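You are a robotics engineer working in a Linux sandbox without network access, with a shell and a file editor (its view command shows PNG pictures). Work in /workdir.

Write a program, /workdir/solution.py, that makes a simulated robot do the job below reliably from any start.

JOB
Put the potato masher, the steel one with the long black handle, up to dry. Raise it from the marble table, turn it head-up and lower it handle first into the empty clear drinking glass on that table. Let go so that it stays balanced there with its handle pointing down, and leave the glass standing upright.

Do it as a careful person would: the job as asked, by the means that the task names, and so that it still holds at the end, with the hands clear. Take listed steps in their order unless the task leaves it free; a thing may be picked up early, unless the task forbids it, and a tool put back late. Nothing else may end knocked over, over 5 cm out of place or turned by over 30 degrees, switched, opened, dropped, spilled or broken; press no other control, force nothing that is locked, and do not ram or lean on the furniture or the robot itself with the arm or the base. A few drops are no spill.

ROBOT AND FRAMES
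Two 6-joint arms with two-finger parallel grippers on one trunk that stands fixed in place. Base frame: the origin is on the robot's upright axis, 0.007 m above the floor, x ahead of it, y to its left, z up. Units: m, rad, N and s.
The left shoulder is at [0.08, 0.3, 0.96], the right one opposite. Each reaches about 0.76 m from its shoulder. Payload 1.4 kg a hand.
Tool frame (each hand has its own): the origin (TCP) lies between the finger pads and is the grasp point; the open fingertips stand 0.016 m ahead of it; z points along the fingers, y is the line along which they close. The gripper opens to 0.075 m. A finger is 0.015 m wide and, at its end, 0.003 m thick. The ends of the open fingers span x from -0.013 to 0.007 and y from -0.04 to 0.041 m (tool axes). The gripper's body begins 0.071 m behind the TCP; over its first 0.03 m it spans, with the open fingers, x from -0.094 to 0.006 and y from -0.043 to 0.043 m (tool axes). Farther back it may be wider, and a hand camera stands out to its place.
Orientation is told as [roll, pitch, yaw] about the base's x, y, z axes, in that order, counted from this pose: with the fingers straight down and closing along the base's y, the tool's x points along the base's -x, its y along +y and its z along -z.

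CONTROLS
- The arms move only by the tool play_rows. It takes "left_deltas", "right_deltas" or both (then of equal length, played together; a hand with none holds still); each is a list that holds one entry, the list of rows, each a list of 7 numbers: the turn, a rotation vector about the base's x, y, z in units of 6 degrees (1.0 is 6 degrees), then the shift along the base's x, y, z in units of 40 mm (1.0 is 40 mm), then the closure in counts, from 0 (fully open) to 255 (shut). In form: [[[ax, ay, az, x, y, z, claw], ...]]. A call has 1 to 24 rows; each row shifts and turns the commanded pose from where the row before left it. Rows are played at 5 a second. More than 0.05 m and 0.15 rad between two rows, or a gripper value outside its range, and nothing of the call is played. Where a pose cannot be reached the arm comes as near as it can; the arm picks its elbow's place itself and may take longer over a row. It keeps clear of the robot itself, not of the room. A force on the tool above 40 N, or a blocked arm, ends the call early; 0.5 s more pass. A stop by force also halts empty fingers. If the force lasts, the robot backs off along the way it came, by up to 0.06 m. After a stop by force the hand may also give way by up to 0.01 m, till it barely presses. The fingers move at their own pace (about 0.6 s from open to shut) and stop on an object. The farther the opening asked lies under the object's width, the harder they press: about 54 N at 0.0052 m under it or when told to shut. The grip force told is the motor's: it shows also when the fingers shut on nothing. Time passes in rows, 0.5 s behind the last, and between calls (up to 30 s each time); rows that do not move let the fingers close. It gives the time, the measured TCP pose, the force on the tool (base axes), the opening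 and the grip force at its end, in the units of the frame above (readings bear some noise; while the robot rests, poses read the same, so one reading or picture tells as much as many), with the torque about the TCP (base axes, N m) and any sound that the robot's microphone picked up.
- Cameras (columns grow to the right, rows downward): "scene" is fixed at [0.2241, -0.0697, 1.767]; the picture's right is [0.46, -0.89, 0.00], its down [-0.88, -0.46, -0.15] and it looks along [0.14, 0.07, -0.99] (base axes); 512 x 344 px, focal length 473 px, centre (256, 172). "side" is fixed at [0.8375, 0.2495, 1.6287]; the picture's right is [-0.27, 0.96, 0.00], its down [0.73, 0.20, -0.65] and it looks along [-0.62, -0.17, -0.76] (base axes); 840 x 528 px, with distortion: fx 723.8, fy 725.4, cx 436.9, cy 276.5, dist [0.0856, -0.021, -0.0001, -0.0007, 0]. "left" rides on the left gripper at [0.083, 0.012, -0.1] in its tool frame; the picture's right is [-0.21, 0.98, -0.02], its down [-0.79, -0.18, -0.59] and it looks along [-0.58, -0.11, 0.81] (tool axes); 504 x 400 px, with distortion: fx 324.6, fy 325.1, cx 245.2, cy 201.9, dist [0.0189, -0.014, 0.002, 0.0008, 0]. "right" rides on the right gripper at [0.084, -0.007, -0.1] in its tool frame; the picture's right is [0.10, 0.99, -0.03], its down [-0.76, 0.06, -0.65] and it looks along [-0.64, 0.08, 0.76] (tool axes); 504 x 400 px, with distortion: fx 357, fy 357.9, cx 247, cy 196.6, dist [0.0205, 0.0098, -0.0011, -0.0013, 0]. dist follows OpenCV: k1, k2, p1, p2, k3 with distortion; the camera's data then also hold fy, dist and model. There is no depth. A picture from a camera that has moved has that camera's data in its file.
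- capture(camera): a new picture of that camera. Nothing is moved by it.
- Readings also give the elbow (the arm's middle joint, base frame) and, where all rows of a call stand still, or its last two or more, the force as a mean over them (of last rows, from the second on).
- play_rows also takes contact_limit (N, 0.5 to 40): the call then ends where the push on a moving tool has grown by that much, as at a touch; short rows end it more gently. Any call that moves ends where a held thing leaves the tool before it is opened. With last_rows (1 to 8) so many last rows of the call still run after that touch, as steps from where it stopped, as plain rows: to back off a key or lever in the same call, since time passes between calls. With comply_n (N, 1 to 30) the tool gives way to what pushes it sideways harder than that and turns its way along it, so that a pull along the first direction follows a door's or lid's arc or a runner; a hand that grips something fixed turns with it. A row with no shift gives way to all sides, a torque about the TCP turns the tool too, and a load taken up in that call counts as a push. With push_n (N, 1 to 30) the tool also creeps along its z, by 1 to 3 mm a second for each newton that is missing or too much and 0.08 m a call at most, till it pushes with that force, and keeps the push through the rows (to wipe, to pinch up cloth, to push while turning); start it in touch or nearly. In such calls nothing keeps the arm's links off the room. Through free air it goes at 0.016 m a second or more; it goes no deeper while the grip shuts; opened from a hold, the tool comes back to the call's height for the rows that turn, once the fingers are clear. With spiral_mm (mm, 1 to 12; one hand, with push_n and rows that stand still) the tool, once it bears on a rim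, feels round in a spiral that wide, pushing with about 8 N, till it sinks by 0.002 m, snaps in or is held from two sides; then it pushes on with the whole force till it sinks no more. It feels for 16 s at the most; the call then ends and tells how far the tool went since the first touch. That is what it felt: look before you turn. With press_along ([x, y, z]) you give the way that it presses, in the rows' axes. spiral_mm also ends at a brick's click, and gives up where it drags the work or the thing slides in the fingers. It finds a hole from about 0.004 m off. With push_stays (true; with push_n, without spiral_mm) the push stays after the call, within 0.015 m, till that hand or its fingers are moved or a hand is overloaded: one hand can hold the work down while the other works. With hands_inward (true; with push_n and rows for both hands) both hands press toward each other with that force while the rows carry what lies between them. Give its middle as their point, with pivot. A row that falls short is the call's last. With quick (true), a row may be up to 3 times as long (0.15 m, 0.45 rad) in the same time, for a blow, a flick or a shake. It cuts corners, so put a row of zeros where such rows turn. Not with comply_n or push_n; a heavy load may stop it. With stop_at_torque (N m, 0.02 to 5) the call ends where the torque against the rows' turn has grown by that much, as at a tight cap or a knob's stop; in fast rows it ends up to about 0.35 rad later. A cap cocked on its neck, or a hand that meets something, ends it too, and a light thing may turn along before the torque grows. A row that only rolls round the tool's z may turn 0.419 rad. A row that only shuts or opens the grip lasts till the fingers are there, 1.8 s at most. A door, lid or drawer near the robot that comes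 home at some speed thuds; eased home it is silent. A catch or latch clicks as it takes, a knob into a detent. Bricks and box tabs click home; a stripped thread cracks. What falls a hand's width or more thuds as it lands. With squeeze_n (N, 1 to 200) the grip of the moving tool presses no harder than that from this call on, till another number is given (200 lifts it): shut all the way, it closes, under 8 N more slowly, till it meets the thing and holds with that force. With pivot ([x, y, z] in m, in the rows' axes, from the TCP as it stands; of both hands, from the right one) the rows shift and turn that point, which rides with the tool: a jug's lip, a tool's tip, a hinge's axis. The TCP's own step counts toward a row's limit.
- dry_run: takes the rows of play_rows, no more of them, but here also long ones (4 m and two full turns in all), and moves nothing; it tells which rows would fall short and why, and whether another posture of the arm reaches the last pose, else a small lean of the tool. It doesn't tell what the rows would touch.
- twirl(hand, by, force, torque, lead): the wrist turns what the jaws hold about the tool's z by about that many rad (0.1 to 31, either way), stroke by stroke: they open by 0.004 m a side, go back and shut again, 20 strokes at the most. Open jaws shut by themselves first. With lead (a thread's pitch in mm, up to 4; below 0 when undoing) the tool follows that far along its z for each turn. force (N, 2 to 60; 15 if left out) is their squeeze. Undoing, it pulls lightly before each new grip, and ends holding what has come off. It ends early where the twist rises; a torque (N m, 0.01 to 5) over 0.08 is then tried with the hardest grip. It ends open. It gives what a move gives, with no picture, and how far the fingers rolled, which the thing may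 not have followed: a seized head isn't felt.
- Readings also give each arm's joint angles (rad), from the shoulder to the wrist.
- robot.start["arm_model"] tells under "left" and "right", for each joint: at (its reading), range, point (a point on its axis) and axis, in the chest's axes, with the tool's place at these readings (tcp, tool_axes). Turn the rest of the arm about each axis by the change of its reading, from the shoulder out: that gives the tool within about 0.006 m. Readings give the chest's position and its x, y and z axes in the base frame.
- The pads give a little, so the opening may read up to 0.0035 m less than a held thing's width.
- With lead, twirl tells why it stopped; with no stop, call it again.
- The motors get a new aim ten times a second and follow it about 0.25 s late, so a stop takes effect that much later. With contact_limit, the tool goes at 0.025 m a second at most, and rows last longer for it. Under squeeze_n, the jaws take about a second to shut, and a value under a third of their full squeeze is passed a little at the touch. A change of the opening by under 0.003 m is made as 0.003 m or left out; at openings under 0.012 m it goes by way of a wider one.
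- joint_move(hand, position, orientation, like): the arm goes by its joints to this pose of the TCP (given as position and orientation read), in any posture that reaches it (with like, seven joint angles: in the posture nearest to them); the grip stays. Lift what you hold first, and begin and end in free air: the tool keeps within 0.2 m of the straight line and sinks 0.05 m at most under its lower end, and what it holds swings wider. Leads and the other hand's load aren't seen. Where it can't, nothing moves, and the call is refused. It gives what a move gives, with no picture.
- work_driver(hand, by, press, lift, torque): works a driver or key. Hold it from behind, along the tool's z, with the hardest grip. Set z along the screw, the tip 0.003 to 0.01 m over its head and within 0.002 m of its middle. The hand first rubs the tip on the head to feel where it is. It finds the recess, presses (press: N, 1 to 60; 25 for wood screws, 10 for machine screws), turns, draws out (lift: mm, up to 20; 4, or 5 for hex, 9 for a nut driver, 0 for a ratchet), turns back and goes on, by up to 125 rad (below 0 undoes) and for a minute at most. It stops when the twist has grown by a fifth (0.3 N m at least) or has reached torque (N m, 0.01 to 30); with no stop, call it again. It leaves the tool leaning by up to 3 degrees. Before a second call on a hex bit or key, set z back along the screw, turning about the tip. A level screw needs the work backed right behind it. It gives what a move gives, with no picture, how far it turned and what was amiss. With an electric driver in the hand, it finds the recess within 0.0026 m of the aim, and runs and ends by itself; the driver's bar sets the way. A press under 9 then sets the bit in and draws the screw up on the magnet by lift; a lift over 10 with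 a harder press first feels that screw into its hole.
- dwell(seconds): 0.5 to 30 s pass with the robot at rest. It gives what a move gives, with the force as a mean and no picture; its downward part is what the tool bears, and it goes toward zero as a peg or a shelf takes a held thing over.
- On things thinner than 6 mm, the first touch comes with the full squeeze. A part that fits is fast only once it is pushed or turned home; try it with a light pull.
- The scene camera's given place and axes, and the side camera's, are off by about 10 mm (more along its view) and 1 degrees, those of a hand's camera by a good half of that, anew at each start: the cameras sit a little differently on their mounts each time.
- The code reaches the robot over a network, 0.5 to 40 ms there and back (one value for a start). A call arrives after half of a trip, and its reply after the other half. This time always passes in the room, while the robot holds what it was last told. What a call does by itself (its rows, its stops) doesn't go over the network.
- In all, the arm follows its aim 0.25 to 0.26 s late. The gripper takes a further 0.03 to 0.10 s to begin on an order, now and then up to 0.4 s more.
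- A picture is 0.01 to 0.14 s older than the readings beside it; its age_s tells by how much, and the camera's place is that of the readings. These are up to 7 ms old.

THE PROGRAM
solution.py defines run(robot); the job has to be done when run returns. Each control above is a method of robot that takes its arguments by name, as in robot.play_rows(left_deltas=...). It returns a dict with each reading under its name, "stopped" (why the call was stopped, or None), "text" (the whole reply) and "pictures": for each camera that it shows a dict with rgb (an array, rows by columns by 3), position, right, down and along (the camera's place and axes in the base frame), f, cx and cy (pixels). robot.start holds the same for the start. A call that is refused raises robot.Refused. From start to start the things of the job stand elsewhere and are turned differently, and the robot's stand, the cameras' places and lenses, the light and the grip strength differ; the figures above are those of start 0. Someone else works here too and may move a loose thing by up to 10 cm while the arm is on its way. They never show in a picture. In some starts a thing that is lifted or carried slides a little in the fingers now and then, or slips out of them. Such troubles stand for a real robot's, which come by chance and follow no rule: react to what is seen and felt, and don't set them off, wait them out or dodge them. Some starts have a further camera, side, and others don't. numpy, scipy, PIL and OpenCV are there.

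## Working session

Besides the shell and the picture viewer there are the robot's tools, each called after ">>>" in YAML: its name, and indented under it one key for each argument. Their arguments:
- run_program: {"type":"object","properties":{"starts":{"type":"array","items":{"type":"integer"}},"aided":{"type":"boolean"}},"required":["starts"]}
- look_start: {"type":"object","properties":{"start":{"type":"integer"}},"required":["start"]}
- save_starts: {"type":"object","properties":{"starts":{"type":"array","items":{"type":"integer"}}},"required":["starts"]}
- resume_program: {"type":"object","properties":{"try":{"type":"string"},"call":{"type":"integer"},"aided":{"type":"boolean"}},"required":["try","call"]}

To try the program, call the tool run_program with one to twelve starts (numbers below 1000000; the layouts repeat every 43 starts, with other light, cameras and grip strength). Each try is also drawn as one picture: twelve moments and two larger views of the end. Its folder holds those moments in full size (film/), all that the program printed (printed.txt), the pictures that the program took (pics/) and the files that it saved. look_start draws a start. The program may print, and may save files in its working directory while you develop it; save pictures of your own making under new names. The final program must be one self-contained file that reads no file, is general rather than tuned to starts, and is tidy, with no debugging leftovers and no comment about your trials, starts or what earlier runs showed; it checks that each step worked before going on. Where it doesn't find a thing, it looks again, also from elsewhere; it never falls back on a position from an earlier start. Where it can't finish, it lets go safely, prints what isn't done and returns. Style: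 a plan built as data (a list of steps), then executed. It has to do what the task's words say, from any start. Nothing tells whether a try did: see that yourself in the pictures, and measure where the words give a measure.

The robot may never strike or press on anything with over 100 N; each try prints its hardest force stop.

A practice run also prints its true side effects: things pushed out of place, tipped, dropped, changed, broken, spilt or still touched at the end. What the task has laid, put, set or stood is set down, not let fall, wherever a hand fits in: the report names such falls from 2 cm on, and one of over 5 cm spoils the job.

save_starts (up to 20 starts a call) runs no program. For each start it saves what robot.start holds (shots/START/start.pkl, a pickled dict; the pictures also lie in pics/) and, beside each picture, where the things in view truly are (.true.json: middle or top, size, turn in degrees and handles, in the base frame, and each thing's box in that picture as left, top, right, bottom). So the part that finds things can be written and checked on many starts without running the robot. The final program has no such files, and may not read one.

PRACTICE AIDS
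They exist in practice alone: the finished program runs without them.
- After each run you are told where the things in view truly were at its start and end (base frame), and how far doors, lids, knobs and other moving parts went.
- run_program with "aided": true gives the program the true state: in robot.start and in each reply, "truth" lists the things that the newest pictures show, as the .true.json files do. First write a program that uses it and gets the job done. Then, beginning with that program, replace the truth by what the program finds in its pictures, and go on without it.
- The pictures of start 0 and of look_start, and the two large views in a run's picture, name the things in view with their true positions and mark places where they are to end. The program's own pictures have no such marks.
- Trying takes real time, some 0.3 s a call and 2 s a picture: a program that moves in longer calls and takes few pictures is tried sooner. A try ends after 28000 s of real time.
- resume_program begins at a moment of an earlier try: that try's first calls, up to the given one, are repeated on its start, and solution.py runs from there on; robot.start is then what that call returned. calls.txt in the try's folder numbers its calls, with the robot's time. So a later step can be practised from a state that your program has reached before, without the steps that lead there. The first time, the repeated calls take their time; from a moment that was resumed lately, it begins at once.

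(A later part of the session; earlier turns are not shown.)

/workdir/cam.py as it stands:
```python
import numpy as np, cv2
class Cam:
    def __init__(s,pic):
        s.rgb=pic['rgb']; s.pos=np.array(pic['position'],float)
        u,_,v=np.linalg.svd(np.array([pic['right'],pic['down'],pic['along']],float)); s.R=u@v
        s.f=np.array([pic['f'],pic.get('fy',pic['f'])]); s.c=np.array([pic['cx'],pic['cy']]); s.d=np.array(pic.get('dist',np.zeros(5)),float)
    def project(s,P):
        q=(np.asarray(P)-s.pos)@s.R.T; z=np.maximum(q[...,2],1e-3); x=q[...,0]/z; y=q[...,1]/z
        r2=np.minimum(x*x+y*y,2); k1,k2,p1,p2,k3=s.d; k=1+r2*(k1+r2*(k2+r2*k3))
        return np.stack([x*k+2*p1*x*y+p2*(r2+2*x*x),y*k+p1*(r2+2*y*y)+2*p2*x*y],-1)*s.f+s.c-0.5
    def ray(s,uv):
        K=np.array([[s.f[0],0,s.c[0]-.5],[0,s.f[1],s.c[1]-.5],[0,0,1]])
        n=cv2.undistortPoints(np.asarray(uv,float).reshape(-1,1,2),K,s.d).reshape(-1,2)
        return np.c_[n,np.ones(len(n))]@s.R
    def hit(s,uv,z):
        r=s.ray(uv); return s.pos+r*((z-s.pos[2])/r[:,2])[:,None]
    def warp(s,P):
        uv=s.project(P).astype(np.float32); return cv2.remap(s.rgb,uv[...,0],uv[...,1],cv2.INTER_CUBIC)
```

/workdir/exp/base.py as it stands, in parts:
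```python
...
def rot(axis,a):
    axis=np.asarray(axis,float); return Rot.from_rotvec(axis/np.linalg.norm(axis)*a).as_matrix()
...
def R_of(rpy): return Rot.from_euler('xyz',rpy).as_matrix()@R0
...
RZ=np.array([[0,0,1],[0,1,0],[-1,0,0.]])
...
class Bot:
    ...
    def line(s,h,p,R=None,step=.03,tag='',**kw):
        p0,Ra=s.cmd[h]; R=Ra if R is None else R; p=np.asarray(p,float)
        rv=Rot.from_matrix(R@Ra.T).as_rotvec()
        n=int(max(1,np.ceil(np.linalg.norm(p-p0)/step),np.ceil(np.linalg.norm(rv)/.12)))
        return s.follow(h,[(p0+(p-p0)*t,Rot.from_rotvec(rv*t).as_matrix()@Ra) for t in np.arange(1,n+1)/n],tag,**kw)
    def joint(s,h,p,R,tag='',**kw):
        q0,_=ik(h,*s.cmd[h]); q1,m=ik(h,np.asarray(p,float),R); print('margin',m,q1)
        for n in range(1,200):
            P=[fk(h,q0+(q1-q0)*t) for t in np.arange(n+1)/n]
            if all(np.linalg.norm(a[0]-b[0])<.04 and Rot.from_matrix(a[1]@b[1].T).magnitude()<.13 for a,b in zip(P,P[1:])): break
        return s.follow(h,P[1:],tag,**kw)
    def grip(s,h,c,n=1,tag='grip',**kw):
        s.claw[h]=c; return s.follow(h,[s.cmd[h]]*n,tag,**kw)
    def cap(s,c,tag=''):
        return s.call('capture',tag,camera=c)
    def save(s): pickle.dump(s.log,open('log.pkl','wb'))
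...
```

```bash
cd /workdir; cat > exp/e4.py <<'E'
def run(robot):
    b=Bot(robot)
    try:
        h='left'
        b.line(h,b.cmd[h][0]+[0,0,.07],tag='up')
        for claw in (0,255):
            b.grip(h,claw,1)
            for rho,beta in((0,0),(90,0),(-90,0),(0,70)):
                R=rot(Z,-.45)@rot(Y,rad(beta))@rot(X,rad(rho))@RZ
                W=np.array([.42,.125,1.15])
                b.joint(h,W+R@[.044,0,.1662],R); b.cap('scene'); b.cap('side')
    finally: b.save()
E
cat exp/base.py exp/e4.py > solution.py
```

```text
(no output)
```

>>> run_program:
  starts: [5]
  aided: true

```text
start 5: the program ran to its end; ended at 35 s after 29 calls; force stops 0; side effects: none; picture: runs/007_start5/film.png
truly, at the start (base frame, m): potato masher middle [0.468, -0.026, 0.762], turned -107.0 degrees; juice glass middle [0.582, -0.201, 0.803], turned 80.0 degrees; ladle middle [0.556, 0.302, 0.794], turned -159.0 degrees; paper napkin middle [0.177, 0.532, 0.75], its own corners [[0.174, 0.645, 0.751], [0.064, 0.529, 0.75], [0.181, 0.419, 0.75], [0.29, 0.536, 0.75]], 100% lying open; wiping cloth middle [0.354, 0.648, 0.751], its own corners [[0.335, 0.772, 0.753], [0.232, 0.666, 0.751], [0.373, 0.529, 0.751], [0.476, 0.636, 0.751]], 100% lying open
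truly, at the end (base frame, m): potato masher middle [0.468, -0.026, 0.762], turned -107.0 degrees; juice glass middle [0.582, -0.201, 0.803], turned 80.0 degrees; ladle middle [0.556, 0.302, 0.794], turned -159.0 degrees
up left t 1.1 p [0.3943 0.299  0.9482] err [-2.5 -0.9 -7.1] [ 0.0124  1.0313 -0.2292] F [-0.5, 0.8, -2.6] w 0.0751 0.1 []
grip left t 1.9 p [0.3945 0.2991 0.9481] err [-2.3 -0.8 -7.2] [ 0.0124  1.0313 -0.2292] F [-1.0, 0.1, -1.4] w 0.0751 0.0 []
margin 1.0294943365749745 [-0.4525  0.2407  1.8366 -0.5065  0.0025 -0.    ]
 left t 5.0 p [0.5746 0.0539 1.1018] err [ 4.9457  1.1913 -4.2   ] [0.2683 0.8644 0.4584] F [7.3, -3.5, 0.5] w 0.0751 0.1 []
margin 0.4882036732051038 [-0.4525  0.2407  1.8366 -0.5065  0.0025  1.5708]
 left t 8.2 p [0.5907 0.0913 1.145 ] err [ 1.9072 -1.0284 -5.    ] [-0.1428  0.6281  0.1585] F [2.0, -0.4, -0.2] w 0.0751 0.1 []
margin 0.4882036732051038 [-0.4525  0.2407  1.8366 -0.5065  0.0025 -1.5708]
 left t 14.3 p [0.5528 0.0125 1.1433] err [ 2.2842 -0.5891 -6.7   ] [0.913  0.3096 0.0157] F [1.7, -1.3, -0.3] w 0.0751 0.1 []
margin 0.48867424780315183 [-0.4525  0.4019  1.3433  1.0473  0.0008 -0.0023]
 left t 18.1 p [0.4326 0.1199 0.9817] err [-1.3545  1.6408  2.9258] [-0.2689 -0.3116  0.2469] F [-0.8, -0.1, 0.6] w 0.0751 0.0 []
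grip left t 19.2 p [0.4323 0.1201 0.9818] err [-1.6545  1.8408  3.0258] [-0.123  -0.2546 -0.    ] F [-4.3, 1.3, -2.5] w 0.0 39.2 []
margin 1.0294943365749745 [-0.4525  0.2407  1.8366 -0.5065  0.0025 -0.    ]
 left t 21.8 p [0.5721 0.0527 1.0994] err [ 2.4457 -0.0087 -6.6   ] [ 0.3758  0.6954 -0.0573] F [4.4, -2.7, 1.6] w 0.0 39.1 []
margin 0.4882036732051038 [-0.4525  0.2407  1.8366 -0.5065  0.0025  1.5708]
 left t 24.9 p [0.5908 0.092  1.1449] err [ 2.0072 -0.3284 -5.1   ] [-0.0636  0.5268 -0.0128] F [4.2, -2.3, 1.8] w 0.0 39.3 []
margin 0.4882036732051038 [-0.4525  0.2407  1.8366 -0.5065  0.0025 -1.5708]
 left t 31.1 p [0.552  0.0139 1.1448] err [ 1.4842  0.8109 -5.2   ] [0.477  0.3295 0.0702] F [1.1, -1.4, 0.7] w 0.0 39.2 []
margin 0.48867424780315183 [-0.4525  0.4019  1.3433  1.0473  0.0008 -0.0023]
 left t 34.8 p [0.4351 0.1195 0.9784] err [ 1.1455  1.2408 -0.3742] [-0.1232 -0.2544 -0.1146] F [-7.5, 2.9, -3.4] w 0.0 39.4 []
```

```bash
cd /workdir; python3 - <<'E'
import pickle,sys,cv2
sys.path.insert(0,'exp')
from base import *
from cam import Cam
log=pickle.load(open('runs/007_start5/log.pkl','rb'))
tiles=[];k=0
for n,kw,o in log[1:]:
    if n.startswith('play'): last=o
    elif 'scene' in o['pictures']:
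        p=np.array(last['left_position']); R=R_of(last['left_orientation'])
        kk=k%4;k+=1
        if kk==3: continue
        u,v=np.meshgrid(np.arange(.04,-.30,-.0005),np.arange(.13,-.15,-.0005))
        P=(np.stack([v*0-.044,v,u],-1) if kk==0 else np.stack([v,v*0,u],-1))@R.T+p
        im=Cam(o['pictures']['scene']).warp(P)[:,:,::-1].astype(float); im=(255*(im/255)**.6).astype(np.uint8).copy()
        for a in range(80,680,100): cv2.line(im,(a,0),(a,600),(0,0,255))
        for a in range(60,560,100): cv2.line(im,(0,a),(700,a),(0,0,255) if a!=260 else (255,0,0))
        tiles.append(im)
cv2.imwrite('tmp/a.png',np.vstack([np.hstack(tiles[:3]),np.hstack(tiles[3:6])]))
E
```

```text
(no output)
```

View /workdir/tmp/a.png

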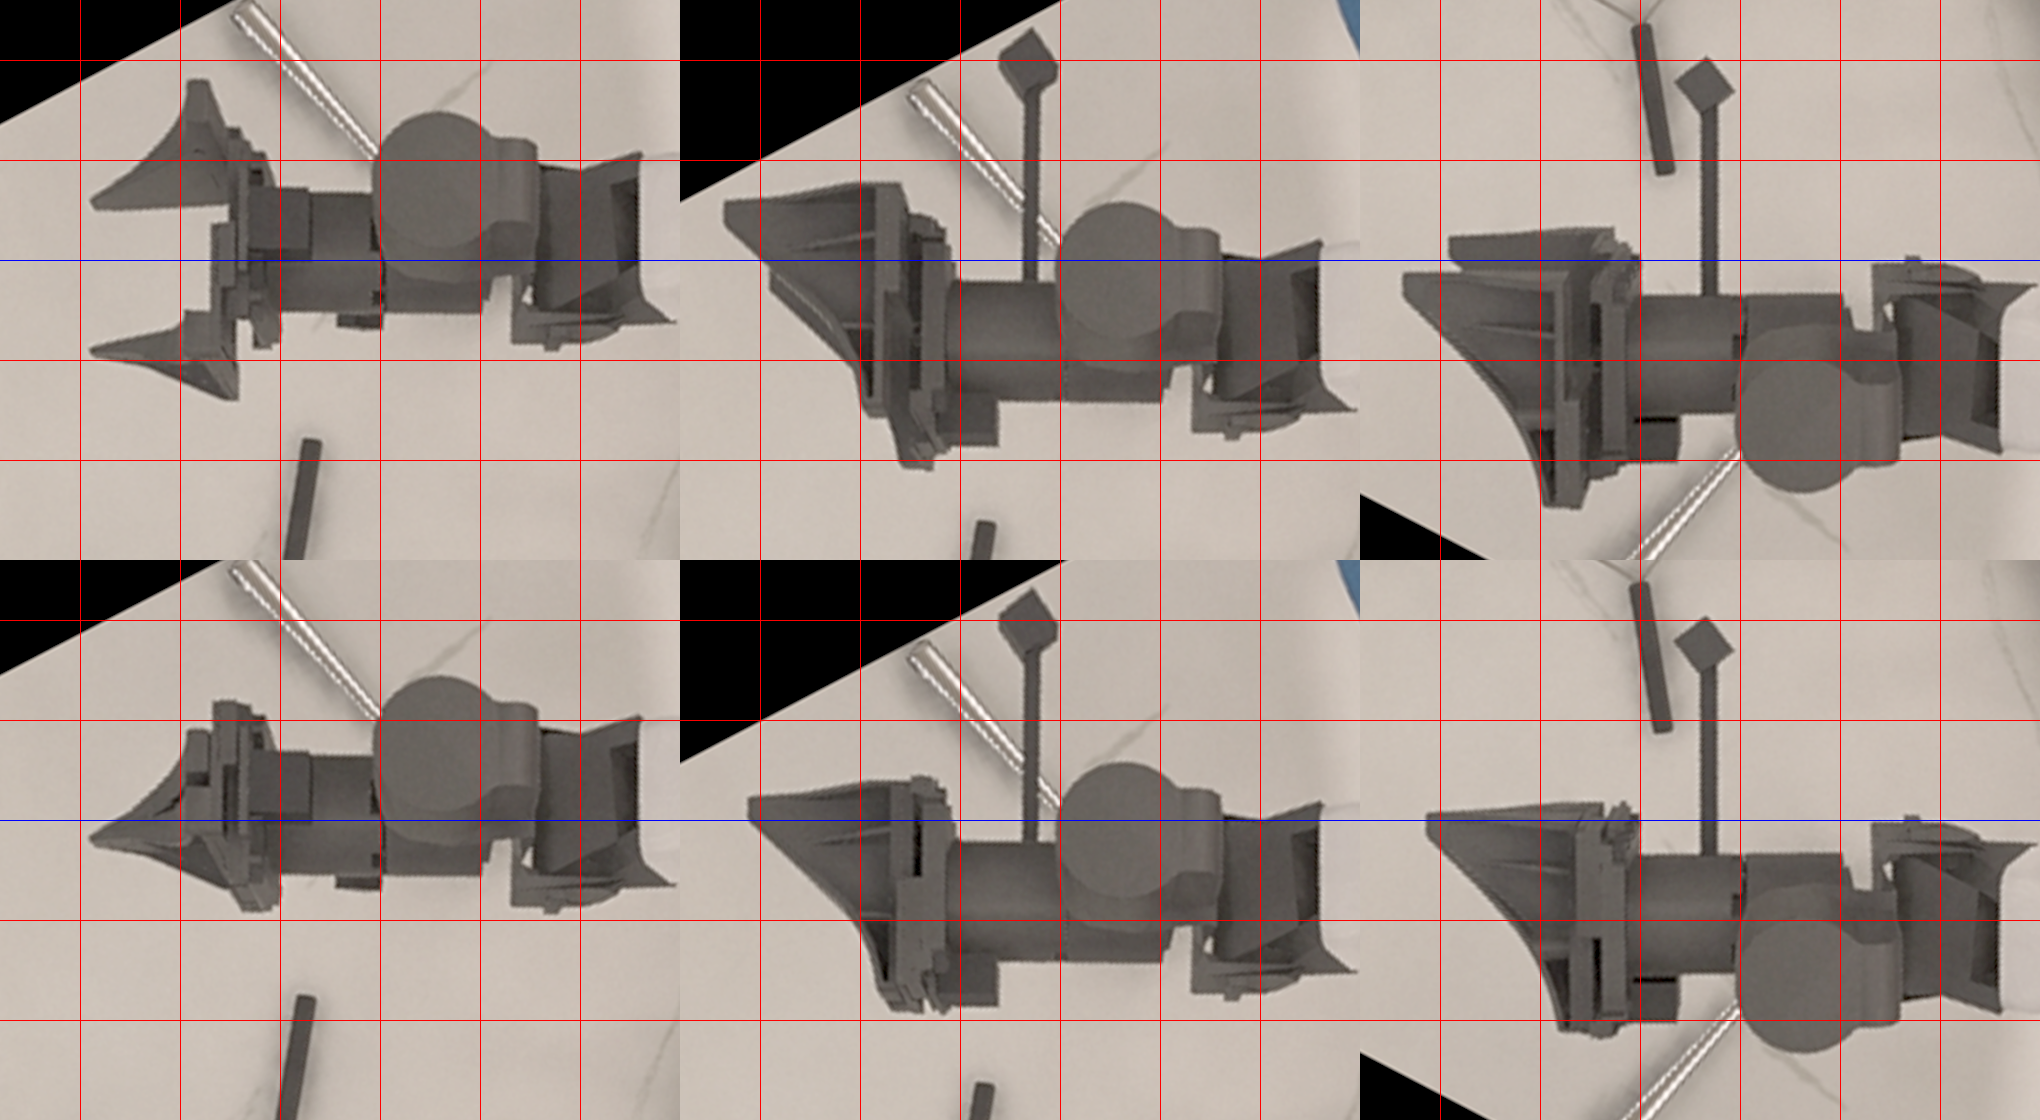

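```bash
cd /workdir; cat > exp/v1.py <<'E'
import pickle,json,sys,time,numpy as np,cv2
sys.path.insert(0,'exp'); sys.path.insert(0,'.')
from cam import Cam
from base import rot,rad,X,Y,Z
def field(rgb,sig=0.8,rho=0.7,k=2.0):
    L=np.log(rgb.astype(np.float32)+12)
    lum=L.mean(2); ch=[cv2.GaussianBlur(lum,(0,0),sig),cv2.GaussianBlur(L[...,1]-L[...,0],(0,0),sig*1.5)*1.5]
    J=0
    for c in ch:
        gx=cv2.Sobel(c,cv2.CV_32F,1,0)/8; gy=cv2.Sobel(c,cv2.CV_32F,0,1)/8
        J=J+np.dstack([gx*gx-gy*gy,2*gx*gy,gx*gx+gy*gy])
    J=cv2.GaussianBlur(J,(0,0),rho)
    noise=np.percentile(J[...,2][lum>np.median(lum)],35)
    return J[...,:2]/(J[...,2:]+noise*k*k),noise
def sample(im,uv):
    sh=uv.shape[:-1]; uv=uv.reshape(-1,sh[-1],2).astype(np.float32)
    return np.concatenate([cv2.remap(im,uv[k:k+30000],None,cv2.INTER_LINEAR) for k in range(0,len(uv),30000)]).reshape(sh+im.shape[2:])
RT,RB,H=.035,.029,.105
def glass_outline(cam,base,RT=RT,RB=RB,H=H):
    d=cam.pos-base; az=np.arctan2(d[:,1],d[:,0])[:,None]; dist=np.hypot(d[:,0],d[:,1])[:,None]
    reye=RB+(RT-RB)*d[:,2:]/H
    half=np.arccos(np.clip(reye/dist,-1,1))
    a=[az+np.linspace(0,2*np.pi,32,endpoint=False),az+half+np.zeros(8),az-half+np.zeros(8),az+np.linspace(-1,1,10)*np.maximum(half,.0)]
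    h=np.r_[np.ones(32),np.linspace(.1,.9,8),np.linspace(.1,.9,8),np.full(10,.07)]
    a=np.concatenate(a,1); r=RB+(RT-RB)*h; c,s=np.cos(a),np.sin(a)
    P=base[:,None]+np.stack([r*c,r*s,H*h+0*c],-1)
    side=np.r_[np.zeros(32),np.ones(16),np.zeros(10)][:,None]
    T=side*np.stack([(RT-RB)/H*c,(RT-RB)/H*s,1+0*c],-1)+(1-side)*np.stack([-s,c,0*c],-1)
    return P,T
def score(cam,F,P,T):
    u=cam.project(P); t=cam.project(P+T*1e-3)-u; n2=(t*t).sum(-1)+1e-12
    f=sample(F,u)
    return (f[...,0]*(t[...,1]**2-t[...,0]**2)-f[...,1]*2*t[...,0]*t[...,1])/n2
if __name__=='__main__':
  name=sys.argv[1]
  for i in range(33):
    d=pickle.load(open(f'shots/{i}/start.pkl','rb')); cam=Cam(d['pictures'][name])
    g=[t for t in json.load(open(f'shots/{i}/pics/000_scene.true.json'))['things'] if t['name']=='juice glass'][0]
    t0=time.time(); F,noise=field(cam.rgb)
    x,y=np.meshgrid(np.arange(.25,.9,.003),np.arange(-.5,.5,.003)); B=np.stack([x.ravel(),y.ravel(),x.ravel()*0+.76],1)
    S=score(cam,F,*glass_outline(cam,B)).mean(1).reshape(x.shape)
    k=S.argmax(); e=B[k,:2]-g['centre'][:2]
    far=np.hypot(x-g['centre'][0],y-g['centre'][1])>.06
    print(i,'best %.2f true %.2f other %.2f'%(S.max(),S[~far].max(),S[far].max()),(e*1e3).round(),'noise %.4f'%noise**.5,'%.1fs'%(time.time()-t0))
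E
python3 exp/v1.py scene
```

```text
0 best 0.90 true 0.90 other 0.62 [-19.   8.] noise 0.0056 1.4s
1 best 0.86 true 0.86 other 0.71 [-1.  4.] noise 0.0033 0.9s
2 best 0.74 true 0.74 other 0.57 [-1. -1.] noise 0.0060 1.0s
3 best 0.60 true 0.60 other 0.60 [ 40. 284.] noise 0.0059 0.9s
4 best 0.82 true 0.82 other 0.63 [ 8. -3.] noise 0.0035 1.0s
5 best 0.85 true 0.85 other 0.80 [-5.  4.] noise 0.0029 0.8s
6 best 0.69 true 0.69 other 0.53 [-10.  -6.] noise 0.0050 0.8s
7 best 0.82 true 0.82 other 0.55 [12.  4.] noise 0.0032 1.0s
8 best 0.80 true 0.80 other 0.50 [ -2. -15.] noise 0.0057 0.8s
9 best 0.87 true 0.87 other 0.76 [ 8. -7.] noise 0.0037 0.9s
10 best 0.87 true 0.87 other 0.75 [-11.   9.] noise 0.0027 0.8s
11 best 0.70 true 0.70 other 0.47 [-6. -4.] noise 0.0039 0.9s
12 best 0.86 true 0.86 other 0.46 [-11.   5.] noise 0.0051 0.9s
13 best 0.72 true 0.72 other 0.53 [  0. -12.] noise 0.0070 0.8s
14 best 0.76 true 0.76 other 0.54 [-7. -3.] noise 0.0040 1.1s
15 best 0.75 true 0.75 other 0.59 [-3. -4.] noise 0.0032 0.8s
16 best 0.80 true 0.80 other 0.54 [-7.  0.] noise 0.0057 1.0s
17 best 0.87 true 0.87 other 0.58 [6. 2.] noise 0.0024 0.8s
18 best 0.76 true 0.76 other 0.51 [17.  8.] noise 0.0062 0.9s
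19 best 0.78 true 0.78 other 0.52 [11. 28.] noise 0.0041 0.7s
20 best 0.79 true 0.79 other 0.52 [0. 1.] noise 0.0027 0.8s
21 best 0.88 true 0.88 other 0.65 [15. -3.] noise 0.0028 0.9s
22 best 0.84 true 0.84 other 0.61 [16. -4.] noise 0.0029 0.8s
23 best 0.88 true 0.88 other 0.61 [ 2. 14.] noise 0.0030 0.8s
24 best 0.90 true 0.90 other 0.69 [-15. -12.] noise 0.0030 0.8s
25 best 0.61 true 0.61 other 0.49 [ -8. -10.] noise 0.0052 0.9s
26 best 0.68 true 0.68 other 0.66 [ 5. -6.] noise 0.0083 1.1s
27 best 0.79 true 0.79 other 0.54 [-8. 11.] noise 0.0057 0.9s
28 best 0.85 true 0.85 other 0.57 [ 9. -1.] noise 0.0035 1.2s
29 best 0.85 true 0.85 other 0.53 [18. 15.] noise 0.0032 1.0s
30 best 0.85 true 0.85 other 0.46 [ 9. -4.] noise 0.0043 1.1s
31 best 0.78 true 0.78 other 0.42 [-9. -3.] noise 0.0072 0.8s
32 best 0.84 true 0.84 other 0.71 [-4. 29.] noise 0.0049 0.9s
```

```bash
cd /workdir && ls -la . exp tmp runs | head -120 && cat exp/base.py
```

```text
.:
total 64
drwxr-xr-x  8 agent agent 4096 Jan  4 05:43 .
drwxr-xr-x 22 root  root  4096 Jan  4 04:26 ..
-rw-r--r--  1 agent agent 1086 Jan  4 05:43 cam.py
drwxr-xr-x  2 agent agent 4096 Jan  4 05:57 exp
-rw-r--r--  1 agent agent 1408 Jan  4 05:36 kin.py
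-rw-r--r--  1 agent agent  516 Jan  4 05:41 mont.py
-rw-r--r--  1 agent agent  520 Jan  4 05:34 montage.py
drwxr-xr-x  2 agent agent 4096 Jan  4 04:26 pics
-rw-r--r--  1 agent agent 2853 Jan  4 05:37 reach.py
drwxr-xr-x 16 agent agent 4096 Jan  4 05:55 runs
drwxr-xr-x 35 agent agent 4096 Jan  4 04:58 shots
-rw-r--r--  1 agent agent 5549 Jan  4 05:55 solution.py
drwxr-xr-x  3 agent agent 4096 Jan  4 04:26 start0
-rw-r--r--  1 agent agent  566 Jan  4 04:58 survey.py
drwxr-xr-x  2 agent agent 4096 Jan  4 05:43 tmp

exp:
total 36
drwxr-xr-x 2 agent agent 4096 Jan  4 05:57 .
drwxr-xr-x 8 agent agent 4096 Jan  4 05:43 ..
-rw-r--r-- 1 agent agent 5114 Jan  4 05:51 base.py
-rw-r--r-- 1 agent agent 2087 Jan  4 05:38 e1.py
-rw-r--r-- 1 agent agent 3824 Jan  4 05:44 e2.py
-rw-r--r-- 1 agent agent 3702 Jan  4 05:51 e3.py
-rw-r--r-- 1 agent agent  435 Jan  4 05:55 e4.py
-rw-r--r-- 1 agent agent 2525 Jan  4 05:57 v1.py

runs:
total 64
drwxr-xr-x 16 agent agent 4096 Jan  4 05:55 .
drwxr-xr-x  8 agent agent 4096 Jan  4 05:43 ..
drwxr-xr-x  4 agent agent 4096 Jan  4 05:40 003_start0
drwxr-xr-x  4 agent agent 4096 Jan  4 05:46 004_start0
drwxr-xr-x  4 agent agent 4096 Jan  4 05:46 004_start15
drwxr-xr-x  4 agent agent 4096 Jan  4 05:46 004_start23
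drwxr-xr-x  4 agent agent 4096 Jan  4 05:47 004_start5
drwxr-xr-x  4 agent agent 4096 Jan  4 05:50 005_start0
drwxr-xr-x  4 agent agent 4096 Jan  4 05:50 005_start15
drwxr-xr-x  4 agent agent 4096 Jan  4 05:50 005_start23
drwxr-xr-x  4 agent agent 4096 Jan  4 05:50 005_start5
drwxr-xr-x  4 agent agent 4096 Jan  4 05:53 006_start0
drwxr-xr-x  4 agent agent 4096 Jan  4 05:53 006_start15
drwxr-xr-x  4 agent agent 4096 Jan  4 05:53 006_start23
drwxr-xr-x  4 agent agent 4096 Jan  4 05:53 006_start5
drwxr-xr-x  4 agent agent 4096 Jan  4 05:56 007_start5

tmp:
total 18604
drwxr-xr-x 2 agent agent    4096 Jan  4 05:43 .
drwxr-xr-x 8 agent agent    4096 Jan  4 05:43 ..
-rw-r--r-- 1 agent agent 2165752 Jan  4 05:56 a.png
-rw-r--r-- 1 agent agent 1453990 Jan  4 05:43 b.png
-rw-r--r-- 1 agent agent 1612287 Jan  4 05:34 crop_juice.png
-rw-r--r-- 1 agent agent 2046362 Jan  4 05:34 crop_potat.png
-rw-r--r-- 1 agent agent 3128287 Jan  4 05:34 m0.png
-rw-r--r-- 1 agent agent 2954305 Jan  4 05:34 m1.png
-rw-r--r-- 1 agent agent 2445847 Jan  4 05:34 m2.png
-rw-r--r-- 1 agent agent 3223366 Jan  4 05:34 s0.png
import numpy as np, pickle, cv2
from scipy.spatial.transform import Rotation as Rot
np.set_printoptions(precision=4,suppress=True,linewidth=200)
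def rot(axis,a):
    axis=np.asarray(axis,float); return Rot.from_rotvec(axis/np.linalg.norm(axis)*a).as_matrix()
X,Y,Z=np.eye(3); rad=np.radians
R0=np.diag([-1.,1,-1])
def R_of(rpy): return Rot.from_euler('xyz',rpy).as_matrix()@R0
def rpy_of(R): return Rot.from_matrix(R@R0).as_euler('xyz')
RZ=np.array([[0,0,1],[0,1,0],[-1,0,0.]])
L1=0.264; L2=np.hypot(.245,.06); A2=np.arctan2(.06,.245)
SIDE={'left':1,'right':-1}
def ik(hand,p,R):
    side=SIDE[hand]
    W=p-R@np.array([0.044,0,0.1662])
    dx=W[...,0]-0.06; dy=W[...,1]-0.3*side
    psi=np.arctan2(dy,dx); r=np.hypot(dx,dy)
    c,s=np.cos(psi)[...,None],np.sin(psi)[...,None]
    M=R@RZ.T
    m0=c*M[...,0,:]+s*M[...,1,:]; m1=-s*M[...,0,:]+c*M[...,1,:]; m2=M[...,2,:]
    gam=np.arcsin(np.clip(m1[...,0],-1,1)); beta=np.arctan2(-m2[...,0],m0[...,0]); rho=np.arctan2(-m1[...,2],m1[...,1])
    u=r-0.074*np.cos(beta)-0.02; v=W[...,2]+0.074*np.sin(beta)-0.96
    D=np.hypot(u,v); Dc=np.clip(D,0.05,L1+L2-1e-6)
    a=np.arccos(np.clip((L1**2+Dc**2-L2**2)/(2*L1*Dc),-1,1))
    q2=np.pi/2-(np.arctan2(v,u)+a)
    e=np.arccos(np.clip((L1**2+L2**2-Dc**2)/(2*L1*L2),-1,1))
    q3=np.pi-e+A2
    q4=beta-q2-(q3-np.pi/2)
    marg=np.minimum.reduce([(L1+L2-D)*10,1.536-np.abs(q4),1.536-np.abs(gam),2.059-np.abs(rho),2.059-q2,q2+1.536,3.054-q3])
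    return np.stack([psi,q2,q3,q4,gam,rho],-1),marg
def fk(hand,q):
    R=rot(Z,q[0]); p=np.array([.06,.3*SIDE[hand],.96])+R@[.02,0,0]
    R=R@rot(Y,q[1]); p=p+R@[0,0,L1]
    R=R@rot(Y,q[2]-np.pi/2); p=p+R@[.245,0,.06]
    R=R@rot(Y,q[3]); p=p+R@[.074,0,0]
    R=R@rot(Z,q[4])@rot(X,q[5])@RZ
    return p+R@[.044,0,.1662],R
class Bot:
    def __init__(s,robot):
        s.r=robot; s.last=robot.start; s.log=[('start',{},robot.start)]
        s.cmd={h:s.pose(h) for h in SIDE}; s.claw={h:0 for h in SIDE}
    def pose(s,h): return np.array(s.last[h+'_position']),R_of(s.last[h+'_orientation'])
    def call(s,name,tag='',**kw):
        out=getattr(s.r,name)(**kw); s.log.append((name+':'+tag,dict(cmd=dict(s.cmd),kw=kw),out))
        if 'left_position' in out: s.last=out
        return out
    def follow(s,h,poses,tag='',**kw):
        rows=[];p0,Ra=s.cmd[h]
        for p,R in poses:
            rv=Rot.from_matrix(R@Ra.T).as_rotvec()
            rows.append([*map(float,rv/rad(6)),*map(float,(p-p0)/.04),s.claw[h]]); p0,Ra=p,R
        for k in range(0,len(rows),24):
            s.cmd[h]=poses[min(k+24,len(rows))-1]
            out=s.call('play_rows',tag,**{h+'_deltas':[rows[k:k+24]]},**kw)
            if 'out of reach' in out['text']: print('SHORT',[l for l in out['text'].split('\n') if 'reach' in l]); s.cmd[h]=s.pose(h); break
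            if out['stopped']: print('STOP',out['stopped']); s.cmd[h]=s.pose(h); break
        s.show(h,tag); return out
    def show(s,h,tag):
        p,R=s.pose(h); print(tag,h,'t',s.last['clock'],'p',p,'err',(p-s.cmd[h][0])*1e3,np.degrees(Rot.from_matrix(R@s.cmd[h][1].T).as_rotvec()),'F',s.last[h+'_contact_force'],'w',s.last[h+'_width'],s.last[h+'_finger_force'],list(s.last.get('pictures',{})))
    def line(s,h,p,R=None,step=.03,tag='',**kw):
        p0,Ra=s.cmd[h]; R=Ra if R is None else R; p=np.asarray(p,float)
        rv=Rot.from_matrix(R@Ra.T).as_rotvec()
        n=int(max(1,np.ceil(np.linalg.norm(p-p0)/step),np.ceil(np.linalg.norm(rv)/.12)))
        return s.follow(h,[(p0+(p-p0)*t,Rot.from_rotvec(rv*t).as_matrix()@Ra) for t in np.arange(1,n+1)/n],tag,**kw)
    def joint(s,h,p,R,tag='',**kw):
        q0,_=ik(h,*s.cmd[h]); q1,m=ik(h,np.asarray(p,float),R); print('margin',m,q1)
        for n in range(1,200):
            P=[fk(h,q0+(q1-q0)*t) for t in np.arange(n+1)/n]
            if all(np.linalg.norm(a[0]-b[0])<.04 and Rot.from_matrix(a[1]@b[1].T).magnitude()<.13 for a,b in zip(P,P[1:])): break
        return s.follow(h,P[1:],tag,**kw)
    def grip(s,h,c,n=1,tag='grip',**kw):
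        s.claw[h]=c; return s.follow(h,[s.cmd[h]]*n,tag,**kw)
    def cap(s,c,tag=''):
        return s.call('capture',tag,camera=c)
    def save(s): pickle.dump(s.log,open('log.pkl','wb'))
def thing(out,name):
    t=out['truth']
    if isinstance(t,dict): t=t.get('things',t)
    return [x for x in t if x['name']==name][0]
def G(phi,flip,roll=0):
    return rot(X,roll)@rot(Y,phi)@np.diag([1.,-1,-1])@rot(Z,np.pi*flip)
def look_pose(start,hand,target,dist,elev,az):
    """tool pose whose camera looks at target"""
    c=start['pictures'][hand]; p=np.array(start[hand+'_position']); R=R_of(start[hand+'_orientation'])
    Rc=R.T@np.array([c['right'],c['down'],c['along']]).T; pc=R.T@(c['position']-p)
    along=np.array([np.cos(elev)*np.cos(az),np.cos(elev)*np.sin(az),-np.sin(elev)])
    best=None
    for roll in rad(np.arange(0,360,10)):
        r=np.cross(along,Z); r/=np.linalg.norm(r); r=rot(along,roll)@r
        Rt=np.array([r,np.cross(along,r),along]).T@Rc.T
        u,_,v=np.linalg.svd(Rt); Rt=u@v
        pt=target-along*dist-Rt@pc
        m=ik(hand,pt,Rt)[1]
        if best is None or m>best[0]: best=(m,pt,Rt)
    return best
```

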